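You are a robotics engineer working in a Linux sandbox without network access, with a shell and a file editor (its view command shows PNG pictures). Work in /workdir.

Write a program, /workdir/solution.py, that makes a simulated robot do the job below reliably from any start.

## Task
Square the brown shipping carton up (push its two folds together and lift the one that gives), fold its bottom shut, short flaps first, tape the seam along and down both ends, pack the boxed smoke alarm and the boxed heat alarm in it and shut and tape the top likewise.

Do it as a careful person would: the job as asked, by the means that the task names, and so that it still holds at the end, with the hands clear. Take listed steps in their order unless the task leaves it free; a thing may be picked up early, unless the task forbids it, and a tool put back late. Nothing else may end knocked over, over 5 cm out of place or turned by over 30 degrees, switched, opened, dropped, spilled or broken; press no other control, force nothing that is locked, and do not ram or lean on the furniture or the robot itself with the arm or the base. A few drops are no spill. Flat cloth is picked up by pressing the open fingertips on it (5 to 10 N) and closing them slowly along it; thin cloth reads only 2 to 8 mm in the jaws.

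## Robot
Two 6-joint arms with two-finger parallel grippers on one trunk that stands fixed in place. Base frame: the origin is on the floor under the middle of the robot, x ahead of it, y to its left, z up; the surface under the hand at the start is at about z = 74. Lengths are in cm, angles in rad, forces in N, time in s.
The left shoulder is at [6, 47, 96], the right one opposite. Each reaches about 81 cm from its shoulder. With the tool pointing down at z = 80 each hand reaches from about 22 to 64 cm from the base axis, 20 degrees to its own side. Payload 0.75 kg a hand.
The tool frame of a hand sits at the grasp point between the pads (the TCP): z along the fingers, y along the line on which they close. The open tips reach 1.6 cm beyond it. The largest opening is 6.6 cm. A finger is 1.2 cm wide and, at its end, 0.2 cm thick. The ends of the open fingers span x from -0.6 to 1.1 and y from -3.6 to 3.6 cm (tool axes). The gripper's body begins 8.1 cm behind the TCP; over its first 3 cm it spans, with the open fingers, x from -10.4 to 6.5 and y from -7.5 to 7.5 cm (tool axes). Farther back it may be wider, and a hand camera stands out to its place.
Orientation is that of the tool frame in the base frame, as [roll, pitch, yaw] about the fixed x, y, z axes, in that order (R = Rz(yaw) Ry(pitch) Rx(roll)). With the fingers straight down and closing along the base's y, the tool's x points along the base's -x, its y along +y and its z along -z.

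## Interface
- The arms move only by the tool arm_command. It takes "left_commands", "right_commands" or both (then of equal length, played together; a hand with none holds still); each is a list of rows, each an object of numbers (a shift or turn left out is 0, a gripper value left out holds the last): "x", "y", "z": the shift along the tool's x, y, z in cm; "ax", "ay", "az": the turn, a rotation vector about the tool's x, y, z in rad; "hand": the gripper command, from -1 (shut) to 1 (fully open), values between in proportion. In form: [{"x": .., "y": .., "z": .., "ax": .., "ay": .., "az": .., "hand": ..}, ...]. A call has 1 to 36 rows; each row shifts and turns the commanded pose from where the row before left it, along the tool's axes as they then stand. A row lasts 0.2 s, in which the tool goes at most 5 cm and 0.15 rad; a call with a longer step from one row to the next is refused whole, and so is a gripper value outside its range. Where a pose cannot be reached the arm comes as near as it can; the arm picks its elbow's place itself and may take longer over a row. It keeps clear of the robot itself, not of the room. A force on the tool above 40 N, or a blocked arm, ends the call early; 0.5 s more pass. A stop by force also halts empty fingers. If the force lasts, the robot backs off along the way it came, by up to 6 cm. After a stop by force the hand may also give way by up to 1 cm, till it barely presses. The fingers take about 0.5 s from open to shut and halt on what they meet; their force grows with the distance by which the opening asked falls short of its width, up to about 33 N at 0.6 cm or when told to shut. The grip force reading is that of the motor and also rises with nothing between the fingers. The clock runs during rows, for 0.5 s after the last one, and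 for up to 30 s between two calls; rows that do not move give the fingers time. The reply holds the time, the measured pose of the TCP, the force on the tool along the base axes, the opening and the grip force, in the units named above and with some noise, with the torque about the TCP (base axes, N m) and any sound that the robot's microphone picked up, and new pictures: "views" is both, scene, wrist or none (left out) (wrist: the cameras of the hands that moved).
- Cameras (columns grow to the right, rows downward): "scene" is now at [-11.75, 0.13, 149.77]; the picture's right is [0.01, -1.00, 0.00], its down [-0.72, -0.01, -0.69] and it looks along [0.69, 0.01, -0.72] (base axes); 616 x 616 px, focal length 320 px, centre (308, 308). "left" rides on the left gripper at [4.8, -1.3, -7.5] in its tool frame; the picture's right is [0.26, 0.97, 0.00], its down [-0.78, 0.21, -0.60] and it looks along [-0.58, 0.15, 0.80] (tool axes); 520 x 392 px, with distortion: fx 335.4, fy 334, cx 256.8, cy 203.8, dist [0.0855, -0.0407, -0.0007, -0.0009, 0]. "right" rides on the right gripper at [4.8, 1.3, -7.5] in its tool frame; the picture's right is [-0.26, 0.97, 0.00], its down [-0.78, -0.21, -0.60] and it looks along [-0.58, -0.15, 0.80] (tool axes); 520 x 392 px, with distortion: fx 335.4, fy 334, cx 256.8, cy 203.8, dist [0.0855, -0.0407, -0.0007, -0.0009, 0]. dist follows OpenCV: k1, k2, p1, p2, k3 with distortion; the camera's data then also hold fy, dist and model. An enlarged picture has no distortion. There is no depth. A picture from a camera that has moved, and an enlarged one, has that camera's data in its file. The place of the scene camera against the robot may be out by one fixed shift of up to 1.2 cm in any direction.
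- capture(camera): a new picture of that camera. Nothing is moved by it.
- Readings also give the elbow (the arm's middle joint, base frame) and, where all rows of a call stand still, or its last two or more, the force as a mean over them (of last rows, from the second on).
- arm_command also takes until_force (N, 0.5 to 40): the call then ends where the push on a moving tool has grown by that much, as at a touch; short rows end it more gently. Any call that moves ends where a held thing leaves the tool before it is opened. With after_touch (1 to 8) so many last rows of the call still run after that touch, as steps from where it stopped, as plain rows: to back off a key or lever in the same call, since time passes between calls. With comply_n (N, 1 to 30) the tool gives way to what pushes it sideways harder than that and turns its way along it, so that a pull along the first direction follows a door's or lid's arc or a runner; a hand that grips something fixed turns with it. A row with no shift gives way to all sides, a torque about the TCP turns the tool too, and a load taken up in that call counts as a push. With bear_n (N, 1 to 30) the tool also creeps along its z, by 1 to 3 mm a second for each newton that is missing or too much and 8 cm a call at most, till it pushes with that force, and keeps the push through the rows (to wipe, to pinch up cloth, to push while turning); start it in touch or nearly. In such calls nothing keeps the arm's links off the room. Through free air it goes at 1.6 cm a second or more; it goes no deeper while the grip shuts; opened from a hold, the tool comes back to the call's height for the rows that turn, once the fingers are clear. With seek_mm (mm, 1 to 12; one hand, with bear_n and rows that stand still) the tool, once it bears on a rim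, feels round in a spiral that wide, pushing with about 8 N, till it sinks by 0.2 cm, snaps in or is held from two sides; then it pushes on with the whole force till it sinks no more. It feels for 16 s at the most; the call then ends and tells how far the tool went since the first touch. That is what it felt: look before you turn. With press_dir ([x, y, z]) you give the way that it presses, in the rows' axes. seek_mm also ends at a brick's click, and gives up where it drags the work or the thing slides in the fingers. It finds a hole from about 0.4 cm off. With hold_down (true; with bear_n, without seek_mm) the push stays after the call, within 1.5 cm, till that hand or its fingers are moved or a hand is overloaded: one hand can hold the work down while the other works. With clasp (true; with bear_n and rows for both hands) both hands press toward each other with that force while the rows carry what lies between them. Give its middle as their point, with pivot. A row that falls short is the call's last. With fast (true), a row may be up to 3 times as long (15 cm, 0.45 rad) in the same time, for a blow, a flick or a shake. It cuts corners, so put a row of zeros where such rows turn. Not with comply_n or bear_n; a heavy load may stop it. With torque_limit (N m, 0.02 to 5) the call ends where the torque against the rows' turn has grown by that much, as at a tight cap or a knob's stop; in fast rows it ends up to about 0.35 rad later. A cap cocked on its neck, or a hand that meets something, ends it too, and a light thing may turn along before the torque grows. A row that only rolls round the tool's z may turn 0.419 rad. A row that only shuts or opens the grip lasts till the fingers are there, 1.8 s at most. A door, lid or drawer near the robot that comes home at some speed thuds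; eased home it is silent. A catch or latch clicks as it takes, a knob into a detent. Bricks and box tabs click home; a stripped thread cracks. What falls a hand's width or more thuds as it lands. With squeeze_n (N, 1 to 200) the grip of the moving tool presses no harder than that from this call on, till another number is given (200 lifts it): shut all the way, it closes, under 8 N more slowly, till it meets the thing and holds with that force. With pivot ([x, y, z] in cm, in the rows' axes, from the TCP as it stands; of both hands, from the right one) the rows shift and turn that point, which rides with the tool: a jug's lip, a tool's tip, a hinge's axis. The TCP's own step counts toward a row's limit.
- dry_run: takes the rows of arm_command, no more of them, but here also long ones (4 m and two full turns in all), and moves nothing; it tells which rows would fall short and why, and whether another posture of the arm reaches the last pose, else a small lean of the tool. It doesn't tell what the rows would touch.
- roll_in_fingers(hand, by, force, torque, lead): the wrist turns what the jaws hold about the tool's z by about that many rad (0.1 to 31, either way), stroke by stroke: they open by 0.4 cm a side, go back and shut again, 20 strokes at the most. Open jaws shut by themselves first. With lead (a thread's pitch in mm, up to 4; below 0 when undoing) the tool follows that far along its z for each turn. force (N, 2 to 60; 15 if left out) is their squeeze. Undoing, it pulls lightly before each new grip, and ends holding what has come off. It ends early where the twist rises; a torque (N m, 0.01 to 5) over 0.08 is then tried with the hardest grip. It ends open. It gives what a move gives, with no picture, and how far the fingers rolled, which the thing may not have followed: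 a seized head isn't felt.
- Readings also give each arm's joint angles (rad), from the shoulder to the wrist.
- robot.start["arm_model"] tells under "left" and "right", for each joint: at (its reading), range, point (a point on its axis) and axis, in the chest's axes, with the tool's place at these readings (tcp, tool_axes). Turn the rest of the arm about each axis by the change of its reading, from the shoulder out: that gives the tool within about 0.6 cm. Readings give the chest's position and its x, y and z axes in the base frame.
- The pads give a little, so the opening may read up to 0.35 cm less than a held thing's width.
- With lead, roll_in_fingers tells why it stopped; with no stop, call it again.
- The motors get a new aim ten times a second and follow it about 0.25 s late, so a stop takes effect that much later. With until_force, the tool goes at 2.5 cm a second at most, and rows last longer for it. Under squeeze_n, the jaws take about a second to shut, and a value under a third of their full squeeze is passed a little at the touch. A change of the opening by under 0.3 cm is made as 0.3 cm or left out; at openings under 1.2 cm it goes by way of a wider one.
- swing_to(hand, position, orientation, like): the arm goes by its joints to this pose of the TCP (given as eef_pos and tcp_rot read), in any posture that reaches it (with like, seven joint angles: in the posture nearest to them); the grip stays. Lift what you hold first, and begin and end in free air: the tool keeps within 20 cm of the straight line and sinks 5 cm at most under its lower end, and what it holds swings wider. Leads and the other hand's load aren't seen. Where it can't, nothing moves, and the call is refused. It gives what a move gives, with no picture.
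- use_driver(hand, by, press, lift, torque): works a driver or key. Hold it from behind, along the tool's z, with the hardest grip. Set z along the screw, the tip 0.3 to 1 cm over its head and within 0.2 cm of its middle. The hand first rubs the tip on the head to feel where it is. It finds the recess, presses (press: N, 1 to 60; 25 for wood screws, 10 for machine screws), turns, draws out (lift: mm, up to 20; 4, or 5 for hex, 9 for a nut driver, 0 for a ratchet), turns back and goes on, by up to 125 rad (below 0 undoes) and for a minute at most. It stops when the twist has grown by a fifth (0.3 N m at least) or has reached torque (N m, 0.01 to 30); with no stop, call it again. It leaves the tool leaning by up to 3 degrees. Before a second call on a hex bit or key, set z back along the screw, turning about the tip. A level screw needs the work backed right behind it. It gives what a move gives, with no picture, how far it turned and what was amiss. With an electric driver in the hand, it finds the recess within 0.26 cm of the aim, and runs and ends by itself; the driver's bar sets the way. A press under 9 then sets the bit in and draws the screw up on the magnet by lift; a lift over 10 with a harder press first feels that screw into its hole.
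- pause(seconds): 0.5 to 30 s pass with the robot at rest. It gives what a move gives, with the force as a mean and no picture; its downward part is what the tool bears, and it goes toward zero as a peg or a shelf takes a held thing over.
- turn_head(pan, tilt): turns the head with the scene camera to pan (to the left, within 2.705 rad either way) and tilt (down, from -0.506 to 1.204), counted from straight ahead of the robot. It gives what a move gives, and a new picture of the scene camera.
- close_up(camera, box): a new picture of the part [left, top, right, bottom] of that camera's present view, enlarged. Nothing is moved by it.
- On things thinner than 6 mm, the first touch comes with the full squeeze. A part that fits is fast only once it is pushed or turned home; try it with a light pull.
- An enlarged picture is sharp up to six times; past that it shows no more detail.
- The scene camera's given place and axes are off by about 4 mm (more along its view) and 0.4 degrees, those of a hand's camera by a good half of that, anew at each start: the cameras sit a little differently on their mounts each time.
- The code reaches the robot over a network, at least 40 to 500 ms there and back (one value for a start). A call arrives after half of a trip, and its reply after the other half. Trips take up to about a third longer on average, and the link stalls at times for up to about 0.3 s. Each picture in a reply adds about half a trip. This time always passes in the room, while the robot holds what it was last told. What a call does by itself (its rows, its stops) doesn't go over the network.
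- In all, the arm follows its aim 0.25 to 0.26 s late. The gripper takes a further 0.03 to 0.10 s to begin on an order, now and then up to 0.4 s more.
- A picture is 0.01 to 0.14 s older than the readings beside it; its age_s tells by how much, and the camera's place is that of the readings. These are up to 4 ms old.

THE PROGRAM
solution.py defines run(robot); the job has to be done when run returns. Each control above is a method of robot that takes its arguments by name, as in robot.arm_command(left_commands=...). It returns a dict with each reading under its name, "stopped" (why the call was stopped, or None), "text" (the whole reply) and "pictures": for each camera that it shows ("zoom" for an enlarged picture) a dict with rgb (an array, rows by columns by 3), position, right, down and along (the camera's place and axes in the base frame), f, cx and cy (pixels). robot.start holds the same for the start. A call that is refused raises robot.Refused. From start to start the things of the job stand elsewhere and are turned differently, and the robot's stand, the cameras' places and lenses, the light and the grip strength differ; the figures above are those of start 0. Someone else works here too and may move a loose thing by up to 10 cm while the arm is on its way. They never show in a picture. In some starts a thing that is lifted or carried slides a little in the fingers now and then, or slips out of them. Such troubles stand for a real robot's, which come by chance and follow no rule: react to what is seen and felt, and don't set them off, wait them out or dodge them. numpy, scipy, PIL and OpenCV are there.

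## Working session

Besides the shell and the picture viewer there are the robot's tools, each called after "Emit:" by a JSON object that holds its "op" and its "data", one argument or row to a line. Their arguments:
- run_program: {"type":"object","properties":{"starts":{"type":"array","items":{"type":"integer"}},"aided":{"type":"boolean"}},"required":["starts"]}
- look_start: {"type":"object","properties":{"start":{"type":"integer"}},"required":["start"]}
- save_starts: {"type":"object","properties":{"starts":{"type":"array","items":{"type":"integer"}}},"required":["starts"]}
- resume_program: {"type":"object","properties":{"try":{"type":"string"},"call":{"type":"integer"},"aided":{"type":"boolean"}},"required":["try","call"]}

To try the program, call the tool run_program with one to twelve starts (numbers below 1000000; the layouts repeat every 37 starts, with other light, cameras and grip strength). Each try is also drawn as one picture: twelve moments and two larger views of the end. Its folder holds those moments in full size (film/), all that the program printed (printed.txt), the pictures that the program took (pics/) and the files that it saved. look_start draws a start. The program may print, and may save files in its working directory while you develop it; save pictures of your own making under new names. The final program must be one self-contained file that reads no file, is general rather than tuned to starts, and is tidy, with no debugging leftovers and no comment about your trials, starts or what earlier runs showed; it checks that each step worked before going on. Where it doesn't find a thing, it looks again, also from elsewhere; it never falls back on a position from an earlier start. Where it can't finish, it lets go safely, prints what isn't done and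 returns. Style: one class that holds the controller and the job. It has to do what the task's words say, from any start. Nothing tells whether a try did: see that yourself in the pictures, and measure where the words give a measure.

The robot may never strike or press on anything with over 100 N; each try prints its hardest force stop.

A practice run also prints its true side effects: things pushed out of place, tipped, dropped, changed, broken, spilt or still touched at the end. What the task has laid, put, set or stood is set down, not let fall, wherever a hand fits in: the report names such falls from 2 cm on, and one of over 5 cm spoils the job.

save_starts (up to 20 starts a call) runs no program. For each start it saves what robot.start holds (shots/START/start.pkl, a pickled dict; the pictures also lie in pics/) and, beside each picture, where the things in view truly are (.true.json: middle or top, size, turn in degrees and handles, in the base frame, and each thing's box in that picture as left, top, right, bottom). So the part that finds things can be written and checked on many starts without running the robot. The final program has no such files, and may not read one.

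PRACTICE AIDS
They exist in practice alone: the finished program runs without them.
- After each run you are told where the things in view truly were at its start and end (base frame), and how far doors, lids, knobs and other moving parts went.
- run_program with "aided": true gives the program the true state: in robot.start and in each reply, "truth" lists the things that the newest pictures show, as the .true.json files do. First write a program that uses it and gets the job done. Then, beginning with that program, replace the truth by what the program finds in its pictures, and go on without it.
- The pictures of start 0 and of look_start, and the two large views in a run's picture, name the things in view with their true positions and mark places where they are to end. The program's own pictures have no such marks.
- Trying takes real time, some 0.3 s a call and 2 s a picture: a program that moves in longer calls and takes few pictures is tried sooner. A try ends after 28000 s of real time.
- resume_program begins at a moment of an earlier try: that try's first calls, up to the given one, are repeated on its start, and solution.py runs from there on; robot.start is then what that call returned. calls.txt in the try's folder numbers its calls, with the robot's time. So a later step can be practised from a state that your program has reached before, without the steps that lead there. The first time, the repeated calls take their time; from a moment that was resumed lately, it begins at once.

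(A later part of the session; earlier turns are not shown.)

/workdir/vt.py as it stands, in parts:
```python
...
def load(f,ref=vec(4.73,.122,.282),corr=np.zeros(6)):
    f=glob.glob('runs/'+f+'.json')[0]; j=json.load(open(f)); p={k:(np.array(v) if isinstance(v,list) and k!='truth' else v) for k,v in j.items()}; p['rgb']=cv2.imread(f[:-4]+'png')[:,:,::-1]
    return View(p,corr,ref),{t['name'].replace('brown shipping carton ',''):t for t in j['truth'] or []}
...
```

```bash
cd /workdir && ls && sed -n 1,140p src/e_job.py
```

```text
__pycache__
build.py
cart.py
col.py
col2.py
dopt.py
e1.py
e10.py
e11.py
e12.py
e13.py
e14.py
e15.py
e16.py
e17.py
e18.py
e19.py
e2.py
e20.py
e21.py
e22.py
e23.py
e24.py
e25.py
e26.py
e27.py
e28.py
e29.py
e3.py
e4.py
e5.py
e6.py
e7.py
e8.py
e9.py
e9b.py
ed.py
fake.py
final_129.py
final_155.py
fitk.py
fw.py
fw2.py
fw3.py
fwst.py
geo.py
grid.py
hv.py
k1.py
k10.py
k11.py
k12.py
k13.py
k14.py
k2.py
k3.py
k4.py
k5.py
k6.py
k7.py
k8.py
k9.py
lat.py
lg.py
lib.py
lint.py
m.png
m2.png
maps.py
mk.sh
mont.py
o0.txt
o1.txt
p1.py
p2.py
pics
rl.py
rl2.py
runs
shots
side.py
sl.py
solution.py
src
st.py
st1.py
st2.py
start0
t1.py
t2.py
t3.py
t4.py
t5.py
tab.py
tail.py
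tips.pkl
tr.py
v10.py
v11.py
v12.py
v13.py
v14.py
v15.py
v16.py
v17.py
v18.py
v19.py
v2.py
v20.py
v21.py
v22.py
v23.py
v24.py
v25.py
v26.py
v3.py
v4.py
v5.py
v6.py
v7.py
v8.py
v9.py
vc.py
vc2.py
vs.py
vt.py
x.py
x1.py
x10.py
x11.py
x12.py
x13.py
x2.py
x3.py
x4.py
x5.py
x6.py
x7.py
x8.py
x9.py
x_clasp.py
x_topple.py
xpic.py

    # ------------------------------------------------------------------------ the boxes

    @staticmethod
    def on_box(place, grasp, height=0.0, jaw=0.0, weight=BOX_WEIGHT):
        """The aim for a grasp, which is given in the box's frame, with the box that high over the place."""
        return Aim(place.at(*grasp.pos) + height * UP, place.rot @ grasp.rot, jaw, np.r_[weight * UP, 0, 0, 0])

    def other_boxes(self, name):
        return [self.seen[other][1] for other in self.unpacked if other != name]

    def plan_parking(self, box, others, slot):
        """The hand, the grasp and the place in the slot with which a box is moved most easily."""
        best = None
        for hand, yaw, lean, tilt in product(SIDE, (0, 180), range(-50, 51, 10), (0, -8, 8)):
            grasp = Aim(vec(0, 0, BOX[2] - 1.8), rz(yaw) @ rx(tilt) @ ry(lean) @ DOWN)
            aim = self.on_box(box, grasp)
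            taking = joint_margin(hand, [aim, aim.shifted(12 * UP)])
            if taking < 0.1:
                continue
            points = outline_at(aim)
            room = min([clearance(points, other, BOX) for other in others] + [points[:, 2].min() - TABLE])
            beyond = points[points[:, 2] < TABLE + 28, 0].max() - max(box.origin[0] + 4, 54)
            for place in (Place(slot, 90), Place(slot, -90)):
                margin = min(taking, joint_margin(hand, [self.on_box(place, grasp, h) for h in (0, 7)]))
                cost = (abs(lean) + 4 * abs(tilt) + 4 * max(beyond, 0) + 40 * max(1.5 - room, 0)
                        + 100 * max(0.4 - margin, 0))
                if margin > 0.1 and (best is None or cost < best[0]):
                    best = cost, hand, grasp, place
        if best is None:
            raise Trouble("a box is out of reach")
        return best[1:]

    def take_box(self, name, box, hand, grasp):
        """Takes a box, aiming by the hand's own camera at the last; gives the place that it had."""
        self.astray.add(name)
        self.travel(**{hand: self.on_box(box, grasp, 9, OPEN, 0)})
        self.move(**{hand: self.on_box(box, grasp, 6, OPEN, 0)})
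        self.settle(hand)
        place, share = self.look_from(hand).fit(self.seen[name][0], box)
        self.note("q wrist", box.local(place.origin), place.yaw - box.yaw, share)
        if share < 0.4 or place.distance(box) > 3 or abs(place.yaw - box.yaw) > 15:
            raise Trouble(f"the {name} has been moved")
        self.move(1.0, **{hand: self.on_box(place, grasp, 4.5, OPEN, 0)})
        self.settle(hand)
        self.move(1.0, **{hand: self.on_box(place, grasp, 0, OPEN, 0)})
        self.check_arrival(hand)
        self.grip(hand, BOX[1] - 0.2, lambda: self.carry_box(hand, grasp, place, 14))
        return place

    def carry_box(self, hand, grasp, place, height):
        self.travel(**{hand: self.on_box(place, grasp, height)})
        self.set_down(hand, grasp, place)

    def set_down(self, hand, grasp, place):
        self.move(1.0, **{hand: self.on_box(place, grasp, 1.0)})
        self.settle(hand)
        self.move(0.5, **{hand: self.on_box(place, grasp, -0.3, weight=0)})
        self.release(hand)
        self.move(2.0, **{hand: self.on_box(place, grasp, 7, OPEN, 0)})

    @staticmethod
    def at_side(hand, box, posture, spot, gap=0.0, push=0.0):
        """The back of a shut finger on a side of a fallen box; the spot is y and z in the box's frame."""
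        end = SIDE[hand] * np.sign(sin(box.yaw))
        rot = rz(wrap(box.yaw - 90, 180)) @ leaning(hand, 36, *posture)
        return Aim.touching(box.at(end * (BOX[0] / 2 + gap), *spot), rot, TIP, 0,
                            push * (0.1 * UP - end * box.rot[:, 0]))

    def plan_tipping(self, box, others):
        """How much room the hands have to raise the box's end that is toward y, and their best postures."""
        def room(hand, posture):
            aims = [self.at_side(hand, box, posture, spot, gap) for spot in (*TIPPING, (0, 24)) for gap in (0, 5)]
            points = np.vstack([outline_at(aim, 0) for aim in aims])
            gaps = [clearance(points, other, BOX) for other in others] + [clearance(points, *DECK_BLOCK) - 0.5]
            return min(joint_margin(hand, aims), min(gaps) / 4)

        postures = {hand: max(product((-115, 115), range(-20, 21, 10)), key=partial(room, hand)) for hand in SIDE}
        return min(room(hand, posture) for hand, posture in postures.items()), postures

    def tip_up(self, name, box):
        """Lifts a fallen box by one end, at best its top, so that it swings upright; slides it if it lies awkwardly."""
        for quarter in (0, 90, -90, 180):
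            frame = Place(box.origin, box.yaw + quarter)
            room, postures = self.plan_tipping(frame, self.other_boxes(name))
            self.note("q tipping", quarter, room, postures, loud=True)
            if room > 0.12 and abs(sin(frame.yaw)) > 0.6:
                self.bands[name] = 0 if quarter else BAND
                return self.clasp(name, lambda *args: {hand: self.at_side(hand, frame, postures[hand], *args)
                                                       for hand in SIDE}, TIPPING, 12)
        _, y, z = box.origin
        spot = vec(4, np.copysign(12, y), z) if z > DECK - 1 else vec(38, min(y, 10), z)
        goal = Place(spot, 90 * round(box.yaw / 90))
        hand = "left" if y > 0 else "right"
        rot = box.toward(goal, 0.5).rot.T @ leaning(hand, 25, 0, -10)
        self.drag(name, box, goal, {hand: ((0, 0, BOX[1]), rot)}, 2.5)

    def park(self, name):
        """Stands a box that has been found in the slot on the deck that is farther from the other box."""
        box, others = self.seen[name][1], self.other_boxes(name)
        slot = max(SLOTS, key=lambda slot: sum(np.linalg.norm(slot - other.origin) for other in others))
        hand, grasp, place = self.plan_parking(box, others, slot)
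        box = self.take_box(name, box, hand, grasp)
        self.move(2.0, **{hand: self.on_box(box, grasp, DECK + 3 - box.origin[2])})
        self.carry_box(hand, grasp, place, 3)
        self.go_home(hand)
        self.astray.remove(name)

    def park_boxes(self):
        """Sees to it that the boxes that are not yet packed stand in the slots, out of the way of the carton."""
        def is_parked(box):
            return abs(sin(box.yaw)) > 0.95 and min(np.linalg.norm(box.origin - slot) for slot in SLOTS) < 3

        def turn_of(name):
            x, _, z = boxes[name].origin
            return z < DECK - 1, name in fallen, x

        for _ in range(9):
            fallen = {name: box for name in self.unpacked if (box := self.find_fallen(name))}
            boxes = {name: fallen.get(name) or self.find_box(name) for name in self.unpacked}
            waiting = [name for name, box in boxes.items() if name in fallen or not is_parked(box)]
            if not waiting:
                return
            name = min(waiting, key=turn_of)
            if name in fallen:
                self.tip_up(name, boxes[name])
            else:
                self.park(name)
        raise Trouble("the boxes could not be set aside")

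    def is_packed(self, name):
        """Whether the colour of a box's top shows inside the open carton."""
        self.centre("top")
        tops = self.carton.level(TABLE + 2 * BOARD + BOX[2])
        view = self.look(tops.origin, 18)
        spots = tops.origin + cuboid(range(-8, 9), range(-11, 12), [0]) @ tops.rot.T
        self.note("packed", name, np.sum(view.sample(view.evidence[BOXES[name]], spots) > 0.5))
        return np.sum(view.sample(view.evidence[BOXES[name]], spots) > 0.5) > 8

    def measure_box(self, name, grasp):
```

```bash
cd /workdir && cat src/c_motion.py
```

```text
class CartonPacker:
    """The controller of both arms, and the job."""

    def __init__(self, robot):
        self.robot = robot
        self.reply = robot.start
        self.aim, self.commanded, self.loaded, self.heading, self.trim = {}, {}, {}, {}, {}
        self.jaw = {hand: None for hand in SIDE}
        self.correction = np.zeros(6)  # of the scene camera: a shift and a turn
        self.offset = {hand: np.zeros(6) for hand in SIDE}  # of the joints, from what they read
        self.table_tint = np.zeros(3)
        self.overview = None
        self.gripping, self.put_back = None, None  # the hand that has a box or the gun, and how to be rid of it
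        self.seen = {}  # the shape and place of each thing when it was last found
        self.carton = None
        self.unpacked = list(BOXES)
        self.astray = set()  # the things that were reached for and not set down
        self.bands = dict.fromkeys(BOXES, BAND)  # none shows at the top of a box that stands on a side
        self.gun_home, self.gun_grasp = None, GUN_GRASP
        self.rises = cycle((0.78, 0.68, 0.86, 0.6))  # heights at which to try the right fold
        self.heard = []
        self.tail = TAIL  # the height down to which to roll on the far wall
        self.taped = set()  # the ends that have had a whole strip
        for hand in SIDE:
            self.restart_from(hand, self.reading(hand))

    # ------------------------------------------------------------------------ motion

    def reading(self, hand):
        rot = Rotation.from_euler("xyz", self.reply[hand + "_tcp_rot"]).as_matrix()
        return Aim(np.array(self.reply[hand + "_eef_pos"], float), rot)

    def measured(self, hand):
        return offset_pose(hand, self.reading(hand), self.offset[hand])

    def tool_point(self, hand, tip):
        pose = self.measured(hand)
        return pose.pos + pose.rot @ tip

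    def miss(self, hand):
        """How far the hand reads off its aim."""
        return self.measured(hand).pos - self.aim[hand].pos

    def opening(self, hand):
        return self.reply[hand + "_gripper_width"]

    def restart_from(self, hand, pose):
        self.commanded[hand], self.aim[hand] = pose, offset_pose(hand, pose, self.offset[hand])
        self.loaded[hand] = inverse(hand, pose.pos, pose.rot) + self.offset[hand]
        self.heading[hand], self.trim[hand] = np.zeros(6), np.zeros(6)

    def command_for(self, hand, aim):
        """The pose to command so that the soft, sticky joints come to rest at the aim."""
        q = inverse(hand, aim.pos, aim.rot)
        pos, rot, jacobian = forward(hand, q)
        if np.linalg.norm(pos - aim.pos) > 1.5:
            raise Trouble(f"the {hand} hand cannot reach {aim.pos.round()}")
        lever = jacobian.T @ np.r_[UP, np.cross(-0.1 * rot[:, 2], UP)]
        loaded = q + (jacobian.T @ aim.wrench + SAG * lever) / STIFFNESS
        self.heading[hand] = np.clip(self.heading[hand] + (loaded - self.loaded[hand]) / 0.002, -1, 1)
        self.loaded[hand] = loaded
        friction = FRICTION + SHOULDER_FRICTION * abs(lever[1]) * np.eye(6)[1]
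        q = loaded + friction * self.heading[hand] + self.trim[hand] - self.offset[hand]
        low = JOINT_LOW + vec(0, 0, 0.22, 0, -0.1, 0)
        return Aim(*forward(hand, np.clip(q, low + 0.01, JOINT_HIGH - 0.01))[:2], aim.jaw)

    def play(self, steps):
        """Runs one row per aim; `steps` has a list of equal length for each moving hand."""
        hands = list(steps)
        poses, sources = [[self.commanded[hand] for hand in hands]], []
        for index, aims in enumerate(zip(*steps.values())):
            before, after = poses[-1], [self.command_for(hand, aim) for hand, aim in zip(hands, aims)]
            parts = max(a.steps_to(b, 4.9, 0.145) for a, b in zip(before, after))
            poses += [[a.toward(b, (i + 1) / parts) for a, b in zip(before, after)] for i in range(parts)]
            sources += [index] * parts
        for first in range(0, len(sources), 36):
            chunk = poses[first:first + 37]
            self.reply = self.robot.arm_command(**{
                hand + "_commands": [self.row(hand, a[i], b[i]) for a, b in zip(chunk, chunk[1:])]
                for i, hand in enumerate(hands)})
            self.heard += re.findall("rip|snap", "".join(re.findall("heard:.*", self.reply["text"])))
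            if self.reply["stopped"] or "out of reach" in self.reply["text"]:
                row = re.search(r"row (\d+)", self.reply["stopped"] or "")
                done = sources[min(first + int(row.group(1)), len(sources) - 1)] if row else 0
                rest = {hand: aims[done:] for hand, aims in steps.items()}
                return self.after_stop(rest)
            self.commanded.update(zip(hands, chunk[-1]))
        self.aim.update({hand: aims[-1] for hand, aims in steps.items()})

    def after_stop(self, rest):
        """Goes on if the jaws merely lost touch with something that they were pushing."""
        reason, aims = self.reply["stopped"], dict(self.aim)
        for hand in SIDE if reason else rest:
            self.restart_from(hand, self.reading(hand))
            self.jaw[hand] = None
        if not reason or "left the tool" not in reason:
            raise Trouble(reason or "a pose was out of reach")
        if self.gripping and f"({self.gripping} hand)" in reason:
            self.gripping = None
            raise Trouble("a thing slipped out of the fingers")
        count = len(next(iter(rest.values())))
        self.play({hand: rest.get(hand, [aims[hand]] * count) for hand in SIDE})

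    def row(self, hand, before, after):
        values = np.r_[(after.pos - before.pos) @ before.rot, rotvec(before.rot.T @ after.rot)]
        row = dict(zip(("x", "y", "z", "ax", "ay", "az"), values.tolist()))
        if after.jaw is not None and after.jaw != self.jaw[hand]:
            self.jaw[hand] = after.jaw
            row["hand"] = 2 * after.jaw / OPEN - 1
        return row

    def move(self, speed=3.0, **ways):
        """Takes hands in straight lines, side by side, through an aim or a list of aims each."""
        ways = {hand: [self.aim[hand]] + (way if isinstance(way, list) else [way]) for hand, way in ways.items()}
        steps = {hand: [] for hand in ways}
        for leg in range(1, min(map(len, ways.values()))):
            count = max(way[leg - 1].steps_to(way[leg], speed, 0.04 + 0.03 * speed) for way in ways.values())
            for hand, way in ways.items():
                steps[hand] += [way[leg - 1].toward(way[leg], (i + 1) / count) for i in range(count)]
        self.play(steps)

    def move_both(self, pairs, speed=3.0):
        self.move(speed, **{hand: [pair[hand] for pair in pairs] for hand in pairs[0]})

    def travel(self, **goals):
        """Takes hands by their joints to far poses, never lower than the line from start to goal."""
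        ends = {hand: [inverse(hand, aim.pos, aim.rot) for aim in (self.aim[hand], goal)]
                for hand, goal in goals.items()}
        count = 2 + int(max((np.abs(b - a) * vec(15, 13, 11, 8, 8, 7.5)).max() for a, b in ends.values()))
        outline, shares, steps = hand_outline(OPEN), np.linspace(0, 1, count + 1), {}
        for hand, (start, end) in ends.items():
            poses = [forward(hand, start + share * (end - start))[:2] for share in shares]
            lows = np.array([pos[2] + (outline @ rot[2]).min() for pos, rot in poses])
            lifts = np.maximum(lows[0] + shares * (lows[-1] - lows[0]) - lows, 0)
            steps[hand] = [self.aim[hand].toward(goals[hand], share)._replace(pos=pos + lift * UP, rot=rot)
                           for share, (pos, rot), lift in zip(shares, poses, lifts)][1:]
        self.play(steps)

    def settle(self, *hands, limit=1.7):
        """Trims the commands until hands in free air read what they are aimed at."""
        self.check_arrival(*hands, limit=limit)
        for _ in range(3):
            off = [hand for hand in hands if np.linalg.norm(self.miss(hand)) > 0.15]
            if not off:
                return
            for hand in off:
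                aim, pose = self.aim[hand], self.measured(hand)
                error = inverse(hand, aim.pos, aim.rot) - inverse(hand, pose.pos, pose.rot)
                self.trim[hand] = np.clip(self.trim[hand] + 0.8 * error, -0.04, 0.04)
                self.heading[hand] = np.where(np.abs(error) > 0.0015, np.sign(error), self.heading[hand])
            self.play({hand: [self.aim[hand]] for hand in off})

    def check_arrival(self, *hands, limit=1.7):
        for hand in hands:
            self.note("q arrival", np.linalg.norm(self.miss(hand)), self.miss(hand))
            if np.linalg.norm(self.miss(hand)) > limit:
                raise Trouble(f"the {hand} hand ran into something")

    def felt(self, hand):
        """The force on the hand beyond the one it is aimed to exert, judged by how its joints are bent."""
        aim, pose = self.aim[hand], self.measured(hand)
        q = inverse(hand, pose.pos, pose.rot)
        bent = q - inverse(hand, aim.pos, aim.rot)
        return np.linalg.lstsq(forward(hand, q)[2][:3].T / STIFFNESS[:, None], bent, rcond=None)[0]

    def touch_down(self, *hands):
        """Lowers hands until both their motors and their lag tell of a touch, and aims them at where they rest."""
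        def rests(hand):
            force = self.reply[hand + "_force"][2]
            lags = self.felt(hand)[2] > 5 or self.miss(hand)[2] > 0.45
            return force > friction.setdefault(hand, force) + 2.5 and lags

        free, friction = hands, {}
        for _ in range(18):
            self.move(0.11, **{hand: self.aim[hand].shifted(-0.2 * UP) for hand in free})
            self.note("q down", *[np.r_[self.tool_point(hand, TIP)[2], self.miss(hand)[2], self.felt(hand)[2], self.reply[hand + "_force"][2]] for hand in hands])
            free = [hand for hand in free if not rests(hand)]
            if not free:
                self.aim.update({hand: self.aim[hand].shifted(self.miss(hand)[2] * UP) for hand in hands})
                return
        raise Trouble("a hand found nothing to rest on")

    def grip(self, hand, width, put_back):
        self.play({hand: [self.aim[hand]._replace(jaw=0)] * 3})
        if abs(self.opening(hand) - width) > 0.6:
            raise Trouble(f"the {hand} hand missed what it was to take")
        self.gripping, self.put_back = hand, put_back

    def release(self, hand, jaw=OPEN):
        self.gripping = None
        self.play({hand: [self.aim[hand]._replace(jaw=jaw)] * 3})

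    def lift(self, height, *hands):
        """Takes the push off and then raises hands straight up from where they are."""
        relaxed = {hand: self.aim[hand].slack()._replace(pos=self.measured(hand).pos) for hand in hands}
        self.move(2.0, **{hand: [aim, aim.shifted(height * UP)] for hand, aim in relaxed.items()})

    def drag(self, name, start, goal, contacts, hover):
        """Slides a thing under open fingertips; `contacts` has each hand's point and axes in the thing's frame."""
        def pressing(place, heights, press=0.0):
            aims = {}
            for (hand, (spot, rot)), height in zip(contacts.items(), np.broadcast_to(heights, len(contacts))):
                pull = 0.4 * unit(goal.at(*spot) - start.at(*spot) + 0.01)
                aims[hand] = Aim.touching(place.at(*spot) + height * UP, place.rot @ rot, LOWER_CORNER, OPEN,
                                          press * (pull - UP))
            return aims

        self.travel(**pressing(start, 14))
        self.move(**pressing(start, hover))
        self.settle(*contacts)
        self.confirm(name)
        self.move(0.5, **pressing(start, 0.6))
        self.touch_down(*contacts)
        levels = [min(self.aim[hand].pos[2] - aim.pos[2], 0.1) for hand, aim in pressing(start, 0).items()]
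        self.move_both([pressing(start.toward(goal, share), levels, 9) for share in np.linspace(0, 1, 5)], 1.2)
        self.lift(16, *contacts)
        self.go_home(*contacts)

    def clasp(self, name, clasping, way, squeeze):
        """Carries a thing between both hands; `clasping` gives their aims for a stage of the way, a gap and a push."""
        def raised(stage, gap, height):
            return {hand: aim.shifted(height * UP) for hand, aim in clasping(stage, gap).items()}

        first, last = way[0], way[-1]
        self.travel(**raised(first, 5, 16))
        self.move(**raised(first, 4.5, 10))
        self.confirm(name)
        self.move(2.0, **clasping(first, 3))
        self.settle(*SIDE)
        self.confirm(name)
        self.move_both([clasping(first)] + [clasping(stage, 0, squeeze) for stage in way], 1.2)
        self.note("clasped")
        self.move_both([clasping(last), clasping(last, 3)], 1.0)
        self.move(**raised(last, 6, 16))
        self.go_home(*SIDE)

    def swing(self, hand, pose):
        """Takes a hand in free air to a pose by the robot's own means, after which its command is known exactly."""
        joints = np.insert(inverse(hand, pose.pos, pose.rot) * JOINT_SIGN[hand], 2, 0)
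        self.reply = self.robot.swing_to(hand=hand, position=pose.pos.tolist(), like=joints.tolist(),
                                         orientation=Rotation.from_matrix(pose.rot).as_euler("xyz").tolist())
        self.restart_from(hand, pose)

    def go_home(self, *hands):
        for hand in hands:
            self.trim[hand] = np.zeros(6)
        self.travel(**{hand: HOME[hand] for hand in hands})

    def rise(self, hand, pose, level):
        """Takes a hand up from a pose to that level, or as far as its arm reaches."""
        way = [pose.shifted(height * UP) for height in np.arange(0, max(level - pose.pos[2], 5), 2)]
        with suppress(Trouble):
            self.move(2.5, **{hand: way[:1] + list(takewhile(lambda aim: joint_margin(hand, [aim]) > -0.05, way))})

    def retreat(self, hand):
        """Lets go of whatever a hand touches and takes it out of the way."""
        self.trim[hand] = np.zeros(6)
        eased = self.measured(hand).shifted(0.3 * UP)
        opened = eased._replace(jaw=min(self.opening(hand) + 2.5, OPEN))
        backed = opened.shifted(-3 * opened.rot[:, 2])
        for aims in ([eased, eased, opened, opened], [backed]):
            with suppress(Trouble):
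                self.move(2.0, **{hand: aims})
        self.rise(hand, backed, 110)
        try:
            self.go_home(hand)
        except Trouble:
            self.swing(hand, HOME[hand])

    def clear_hands(self):
        """Puts back what is held and takes both hands out of the way."""
        holder = self.gripping
        if holder and self.opening(holder) > 1:
            self.rise(holder, self.measured(holder), 118)
            self.retreat(OTHER[holder])
            with suppress(Trouble):
                self.put_back()
        self.gripping = None
        for hand in SIDE:
            if np.linalg.norm(self.measured(hand).pos - HOME[hand].pos) > 3:
                self.retreat(hand)

    def persist(self, action, *args, tries=4):
        """Does something that begins by looking, and begins it again if it goes wrong."""
        for _ in range(tries - 1):
            try:
                return action(*args)
            except Trouble as trouble:
                self.note("retry", action.__name__, trouble, loud=True)
                self.clear_hands()
        return action(*args)
```

```bash
cd /workdir && sed -n 140,400p src/e_job.py
```

```text
    def measure_box(self, name, grasp):
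        """How a box sits in the right hand, which took it with that grasp."""
        view = self.look(self.aim["right"].pos - 3 * UP, 13)
        held, share = view.fit_grasp(self.seen[name][0], self.measured("right"), grasp)
        self.note("box held", held.pos - grasp.pos, np.degrees(rotvec(held.rot @ grasp.rot.T)), share)
        if share < 0.2 or held.steps_to(grasp, 1.8, 0.15) > 1:
            raise Trouble(f"the {name} has slid in the fingers")
        return held

    def pack_box(self, name, along, grasp):
        """Stands a box in the carton, that far along the seam from its middle."""
        if self.is_packed(name):
            return
        self.park_boxes()
        box = self.seen[name][1]
        box = Place(box.origin, wrap(box.yaw - 90, 180) + 90)
        entry, place = (Place(self.carton.at(0, y, 0), self.carton.yaw + 90).level(TABLE + 2 * BOARD)
                        for y in (min(0.7 * along, 0), along))
        box = self.take_box(name, box, "right", grasp)
        self.move(2.0, right=self.on_box(box, grasp, 14))
        self.travel(right=self.on_box(entry, grasp, 22.7))
        grasp = self.measure_box(name, grasp)
        self.confirm("carton")
        self.move(1.5, right=[self.on_box(entry, grasp, 14), self.on_box(place, grasp, 12)])
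        self.settle("right")
        self.note("over", self.tool_point("right", np.zeros(3)))
        self.set_down("right", grasp, place)
        self.move(right=self.on_box(entry, grasp, 18, OPEN, 0))
        self.go_home("right")
        if not self.is_packed(name):
            raise Trouble(f"the {name} is not in the carton")

    def pack(self):
        self.persist(self.spread_long_flaps)
        self.persist(self.park_boxes)
        for along, offset, lean in ((5.7, 0, 20), (-5.7, 1.7, 0)):
            name = max(self.unpacked, key=lambda name: self.seen[name][1].origin[0])
            grasp = Aim(vec(offset, 0, BOX[2] - 1.5), rz(-90) @ leaning("right", lean))
            self.persist(self.pack_box, name, along, grasp)
            self.unpacked.remove(name)
            self.astray.discard(name)

    # ------------------------------------------------------------------------ squaring up

    def drag_flat(self, flat, angle, goal):
        """Slides the flat carton with both hands, which turns it too, or else with the one that reaches it."""
        def reaches(hand, spot, rot):
            aim = Aim.touching(flat.at(*spot), flat.rot @ rot, LOWER_CORNER)
            return joint_margin(hand, [aim, aim.shifted(14 * UP)]) > 0.1

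        contacts = {hand: ((-2, 11 * side - 1, 1.3), leaning(hand, 30)) for hand, side in SIDE.items()}
        if not all(reaches(hand, *contacts[hand]) for hand in SIDE):
            contacts = {hand: ((-2, -1, 1.3), rot) for hand, (spot, rot) in contacts.items()
                        if reaches(hand, spot, rot)}
        if not contacts:
            raise Trouble("the flat carton is out of reach")
        self.drag("carton", flat, goal, contacts, 2.5 + WIDTH * sin(angle))

    def lay_out(self):
        """Brings the carton, unless it is well open, to where both hands get at its folds."""
        goal = Place(vec(38, max(-12, self.gun_home.origin[1] + 37.5), TABLE), 0)
        for _ in range(7):
            tube, angle = self.find_tube()
            if angle > 35 or tube.distance(goal) < 2 + angle / 4 and abs(tube.yaw) < 5 + angle / 4:
                return tube, angle
            self.drag_flat(tube, angle, goal)
        raise Trouble("the flat carton could not be laid out")

    @staticmethod
    def at_fold(hand, fold, across, height, force=(0, 0, 0), lean=27):
        """Shut fingertips that far from the left fold and over the table."""
        return Aim.touching(fold.at(0, -across, height), fold.rot @ leaning(hand, lean), UPPER_CORNER, 0,
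                            fold.rot @ vec(*force))

    def flank(self, tube):
        """Stands the fingertips on the table beside both folds; gives the place of the left ones."""
        def both(height):
            return {"left": self.at_fold("left", fold, -0.8, height),
                    "right": self.at_fold("right", fold, FLAT + 2, height)}

        fold = Place(tube.at(0, FLAT / 2, 0), tube.yaw)
        self.travel(**both(16))
        self.move(2.0, **both(1.3))
        self.settle(*SIDE)
        self.confirm("carton")
        self.touch_down(*SIDE)
        return Place(fold.at(0, fold.local(self.tool_point("left", UPPER_CORNER))[1], 0), fold.yaw)

    def break_open(self, fold, rise):
        """Pushes the folds together and lifts the right one; the tip meets it `rise` over the table."""
        def both(press, right):
            return {"left": self.at_fold("left", fold, 0, stop, press), "right": self.at_fold("right", fold, *right)}

        def tip(hand):
            return fold.local(self.tool_point(hand, UPPER_CORNER))[2]

        def swung(angle, radius, push=0):
            return both((0, -push / 2, -5), (LENGTH + radius * cos(angle), level + BOARD + radius * sin(angle),
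                                             (0, push, 0), min(45, 20 + 0.7 * angle)))

        stop, level = tip("left"), tip("right") - 1.2 * sin(27)
        height = level + rise
        for _ in range(4):
            self.move(0.6, right=[self.at_fold("right", fold, FLAT + gap, height) for gap in (3.2, 1.4)])
            error = tip("right") - level - rise
            self.note("q approach", error)
            if abs(error) < 0.08:
                break
            height -= 0.8 * error
        self.move(0.6, right=self.at_fold("right", fold, FLAT, height, (0, 2, 0)))
        self.move(**both((0, -10, -6), (FLAT - 0.5, height, (0, 18, 0))))
        self.note("q pushed", stop, level, tip("left"), tip("right"))
        self.move(0.4, right=self.at_fold("right", fold, FLAT - 0.6, level + 3.2, (0, 18, 0)))
        self.move_both([swung(20, 17, 8), swung(35, 16.5), swung(50, 16.3), swung(60, 16.3)], 1.0)
        self.note("swung", fold.local(self.tool_point("right", UPPER_CORNER)))
        if self.find_tube()[1] < 2 * AJAR:
            raise Trouble("the carton did not open")
        self.move(1.5, right=[self.at_fold("right", fold, LENGTH + r * cos(a), r * sin(a), lean=45)
                              for a, r in ((48, 17.5), (35, 17.5), (22, 17.8), (14, 19), (18, 22))])

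    @staticmethod
    def astride(fold, angle, jaw=2.6, push=0.0, press=0.0):
        """The right jaws astride the corner that was the right fold, with the walls at that angle."""
        lean = min(45, 90 - angle / 2)
        outward = vec(sin(angle), -cos(angle))
        closing = vec(-cos(lean), sin(lean))
        corner = vec(LENGTH, BOARD) + WIDTH * vec(cos(angle), sin(angle))
        face = corner + BOARD * outward
        if lean < 90 - angle:
            normal, offset = closing, closing @ face + jaw / 2
        else:
            normal, offset = outward, outward @ (face + closing * jaw / 2)
        across, height = np.linalg.solve([vec(0, 1), normal], [corner[1] + BOARD - closing[1] * jaw / 2, offset])
        return Aim.touching(fold.at(0, -across, height), fold.rot @ rx(lean) @ DOWN, TIP, jaw,
                            fold.rot @ vec(0, push, -press))

    def bend_square(self, fold, angle):
        """Swings the walls well past upright, so that they spring back to it.

        Up to upright the left hand keeps the carton from sliding, then the right one by pressing on it.
        """
        def swung(angles):
            return [self.astride(fold, a, push=np.interp(a, [angle, angle + 15, 50, 90], [0, 7, 7, 4])) for a in angles]

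        beside = self.astride(fold, angle).shifted(fold.rot @ vec(0, -1.3, 0))
        self.travel(right=beside.shifted(-9 * beside.rot[:, 2]))
        self.move(1.0, right=[beside, self.astride(fold, angle)])
        self.note("bend in", self.miss("right"))
        self.move(1.5, right=swung(np.linspace(angle, 60, 8)[1:]))
        self.note("bend 60", self.miss("right"), fold.local(self.tool_point("left", UPPER_CORNER)))
        self.move(left=self.at_fold("left", fold, 0, 0.9, (0, 0, -5), 49))
        self.move(1.0, right=swung(range(65, 86, 5)))
        self.note("bend 85", self.miss("right"), fold.local(self.tool_point("left", UPPER_CORNER)))
        fold = Place(fold.at(0, fold.local(self.tool_point("left", UPPER_CORNER))[1], 0), fold.yaw)
        widening = [self.astride(fold, 92, jaw, push=4) for jaw in (3.4, 4.2, 5)]
        self.move(0.7, right=[self.astride(fold, 90, push=4)] + widening)
        self.note("bend open", self.miss("right"), fold.local(self.tool_point("left", UPPER_CORNER)))
        self.move(right=self.astride(fold, 92, 5, push=4, press=14))
        self.note("bend pressed", self.miss("right"), fold.local(self.tool_point("left", UPPER_CORNER)))
        if self.miss("right")[2] > 1.3:
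            raise Trouble("a fingertip is caught in the fold")
        self.move(left=[self.at_fold("left", fold, *point, lean=49) for point in ((-0.3, 1), (-4, 3), (-9, 25))])
        self.go_home("left")
        self.note("bend alone", self.miss("right"))
        self.move(1.5, right=[self.astride(fold, a, 5, press=np.interp(a, [95, 120], [14, 4]))
                              for a in range(97, 138, 5)])
        self.note("bent", self.miss("right"))
        self.reply = self.robot.pause(seconds=3)
        self.move(1.5, right=[self.astride(fold, a, 5, press=2) for a in range(132, 86, -5)])
        self.lift(8, "right")
        self.go_home("right")

    def square_up(self):
        tube, angle = self.lay_out()
        if angle < 75:
            fold = self.flank(tube)
            if angle < 2 * AJAR:
                self.break_open(fold, next(self.rises))
                angle = AJAR
            self.lift(12, "right")
            tube, _ = self.find_tube((tube, angle))
            self.bend_square(Place(tube.at(0, FLAT / 2, 0), tube.yaw), angle)
            tube, angle = self.find_tube((tube, 88))
        if abs(angle - 90) > 15:
            raise Trouble("the carton did not stay square")

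    # ------------------------------------------------------------------------ turning the carton

    def tumble(self, start, first, end):
        """Clasps the end walls at `start` and stands the carton at the work place with that end up.

        On the way the hands, and with them the carton, pitch about the seam's line from the angle `first`.
        """
        def clasping(stage, gap=0.0, push=0.0):
            place, pitch = stage
            return {hand: Aim.touching(place.at(0, side * (END + gap), 0),
                                       place.rot @ ry(pitch) @ leaning(hand, 75, 180), UPPER_CORNER, jaw,
                                       place.rot @ vec(0, -side * push, 0.04 * push))
                    for hand, side in SIDE.items()}

        height, last, jaw = CLASPS[end]
        aloft = WORK.level(TABLE + 19.5 if first != last else height + 3)
        way = [(start, first), (start.raised(3), first)]
        way += [(aloft, pitch) for pitch in np.linspace(first, last, 1 + abs(last - first) // 5)]
        self.clasp("carton", clasping, way + [(WORK.level(height + rise), last) for rise in (1, -0.3)], 12)
        self.carton = WORK

    def stand_up(self):
        """Stands the lying tube on end, its bottom flaps up."""
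        tube, angle = self.find_tube()
        self.tumble(Place(tube.at(0, WIDTH / 2 * (1 - cos(angle)), FLANK), tube.yaw), -90, "bottom")

    def turn_over(self):
        self.slide(WORK, "bottom")
        self.tumble(self.carton.raised(-8.7), 90, "top")

    def centre(self, end):
        """Sees to it that the open carton stands at the work place."""
        height, pitch, _ = CLASPS[end]
        for _ in range(3):
            self.find_carton(end, is_open=True)
            if self.carton.distance(WORK) < 3 and abs(self.carton.yaw) < 9:
                return
            self.tumble(self.carton.level(height), pitch, end)
        raise Trouble("the carton could not be put in place")

    @staticmethod
    def at_corners(place, gap=0.0, push=0.0):
        """Each hand's open fingertips either side of one of two opposite corners."""
        twist, aims = 24, {}
        for hand, side in SIDE.items():
            middle = side * vec(FLANK + gap - OPEN / 2 * cos(twist), END + gap - OPEN / 2 * sin(twist), 0)
            aims[hand] = Aim.touching(place.at(*middle) - 2.2 * UP, place.rot @ rz(-twist) @ leaning(hand, 26),
                                      UPPER_CORNER, OPEN, -push * place.rot @ unit(middle * vec(0.5, 1, 0)))
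        return aims

    def slide(self, goal, end):
        """Slides and turns the carton on the table."""
        goal = goal.level(HINGES[end])
        for leeway in (1, 1, 1.3, 1.6, 2, 2):
            self.find_carton(end)
            start = self.carton
            if start.distance(goal) < 1.5 * leeway and abs(start.yaw - goal.yaw) < 4.5 * leeway:
                return
            self.travel(**self.at_corners(start.raised(4), 2))
            self.move(2.0, **self.at_corners(start, 1.5))
            self.confirm("carton")
            shares = np.linspace(0, 1, 2 + int(abs(goal.yaw - start.yaw) / 5))
            self.move(1.0, **self.at_corners(start))
            self.move_both([self.at_corners(start.toward(goal, share), 0, 3) for share in shares], 1.2)
            self.note("slide moved", *[goal.local(self.tool_point(hand, UPPER_CORNER)) for hand in SIDE])
            self.move_both([self.at_corners(goal), self.at_corners(goal, 1.5)], 1.0)
            self.carton = goal
            self.move(**self.at_corners(self.carton.raised(4), 2))
            self.go_home(*SIDE)
        raise Trouble("the carton could not be turned on the table")

    # ------------------------------------------------------------------------ folding

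    @staticmethod
    def on_flap(hinge, angle, radius, off=0.0):
```

```bash
cd /workdir && tail -n 90 src/e_job.py; python3 -c "
import pickle
d=pickle.load(open('shots/127/start.pkl','rb'))
for k,v in d.items():
    if k not in ('pictures','arm_model','text'): print(k,v)
"; grep -n "HOME\|DECK\|SLOTS" src/a_head.py src/b_things.py
```

```text
    def hold_shut(self):
        """Presses both long flaps down with the open left fingertips, near the end of the seam."""
        def aim(height, push=0.0):
            return Aim.touching(self.carton.at(0, 7.5, 0.6 + height), self.carton.rot @ leaning("left", 35),
                                LOWER_CORNER, OPEN, -push * UP)

        self.travel(left=aim(12))
        self.move(left=aim(7.5))
        self.confirm("carton")
        self.move(1.2, left=[aim(5), aim(2.5, 5), aim(0, 9), aim(0, 12)])
        self.note("held shut", self.carton.local(self.tool_point("left", LOWER_CORNER)))

    def tape(self, end):
        if end not in self.taped:
            self.slide(TAPING, end)
            self.hold_shut()
            gun = self.ready_gun()
            self.find_carton(end)
            self.take_gun(gun)
            self.lay_tape()
            self.taped.add(end)
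            self.lift(5, "left")
            self.go_home("left")
            self.move(right=self.rolling(0, 8, 30))
            self.return_gun()
        if not self.shows_tape(end):
            self.taped.remove(end)
            self.tail = TAIL - 0.7
            raise Trouble("the tape has a gap or ends short")
        self.tidy_gun()

    def tidy_gun(self):
        """Makes sure that the gun lies as it did at first."""
        for tries_left in (2, 1, 0):
            gun = self.ready_gun()
            if gun.distance(self.gun_home) < 3.5 and abs(wrap(gun.yaw - self.gun_home.yaw)) < 22:
                return
            if tries_left:
                self.take_gun(gun)
                self.return_gun()
        raise Trouble("the tape gun is not back in its place")

    def shows_tape(self, end):
        """Whether tape, more orange than the board beside it, shows all along the seam and down the near end wall."""
        def orange(lanes, y, z):
            return np.median(view.sample(view.tint, np.array([self.carton.at(x, y, z) for x in lanes])) @ vec(0, 1, 1))

        self.find_carton(end)
        view = self.look(self.carton.origin, 18)
        strip = [(y, 1.5 * BOARD) for y in np.arange(-11, 11.1, 0.5)] + [(END, -z) for z in np.arange(1.1, 6.2, 0.5)]
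        contrast = [orange((-1, 0, 1), *spot) - orange((-7, -6, -5, 5, 6, 7), *spot) for spot in strip]
        self.note("taped", sliding_window_view(contrast, 4).max(axis=1).min())
        return sliding_window_view(contrast, 4).max(axis=1).min() > 0.17

    # ------------------------------------------------------------------------ the job

    def get_ready(self):
        for hand in SIDE:
            self.swing(hand, self.reading(hand).shifted(UP))
        self.go_home(*SIDE)
        self.calibrate()
        self.gun_home = self.find_gun()

    def steps(self):
        return [("getting ready", self.get_ready),
                ("setting the boxes aside", lambda: self.persist(self.park_boxes, tries=6)),
                ("squaring the carton up", lambda: self.persist(self.square_up, tries=8)),
                ("standing the carton bottom up", lambda: self.persist(self.stand_up)),
                ("folding the bottom shut", lambda: self.persist(self.fold_shut, "bottom")),
                ("taping the bottom", lambda: self.persist(self.tape, "bottom", tries=8)),
                ("turning the carton over", lambda: self.persist(self.turn_over)),
                ("packing the alarms", self.pack),
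                ("folding the top shut", lambda: self.persist(self.fold_shut, "top")),
                ("taping the top", lambda: self.persist(self.tape, "top", tries=8))]

    def run(self):
        steps = self.steps()
        for index, (_, step) in enumerate(steps):
            try:
                step()
            except (Trouble, self.robot.Refused) as trouble:
                print(f"Not done, because {trouble}: " + ", ".join(name for name, _ in steps[index:]) + ".")
                with suppress(Trouble, self.robot.Refused):
                    self.clear_hands()
                return


def run(robot):
    CartonPacker(robot).run()
stopped None
time 0.0
left_eef_pos [35.24, 0.55, 100.85]
left_tcp_rot [3.126, -0.008, 3.138]
left_force [2.2, -2.6, 1.4]
left_ft_torque [0.19, 0.12, 0.03]
left_gripper_width 6.59
left_grasp_force 0.0
left_joint angles [1.009, 0.929, 0.0, 0.244, 0.0, 1.988, 1.004]
left_elbow [20.7, 23.58, 109.18]
right_eef_pos [41.33, -40.96, 106.36]
right_tcp_rot [-3.14, -0.014, 3.141]
right_force [-0.4, -0.9, -0.5]
right_ft_torque [0.01, -0.05, 0.0]
right_gripper_width 6.59
right_grasp_force 0.1
right_joint angles [0.169, 0.007, 0.0, 1.552, 0.0, 1.599, 0.168]
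right_elbow [12.09, -46.0, 125.99]
chest position [0.02, -0.01, 95.99]
chest axes [[1.0, 0.0, 0.0], [0.0, 1.0, 0.0], [0.0, 0.0, 1.0]]
head pan, tilt [-0.19, 0.899]
src/a_head.py:221:HOME = {hand: Aim(vec(30, side * 40, 112), leaning(hand, 20, -60)) for hand, side in SIDE.items()}
src/b_things.py:4:TABLE, DECK, DECK_EDGE = 74.0, 83.3, 18.3  # the deck is the plate that carries the arms
src/b_things.py:5:DECK_BLOCK = Place(vec(DECK_EDGE - 25, 0, TABLE), 0), vec(50, 140, DECK - TABLE)
src/b_things.py:6:ARM_BLOCK = Place(SHOULDER["right"], 0).level(DECK), vec(15, 15, 20)  # the foot of the right arm
src/b_things.py:18:SLOTS = vec(-6, -3, DECK), vec(7, -3, DECK)  # where the boxes wait
```

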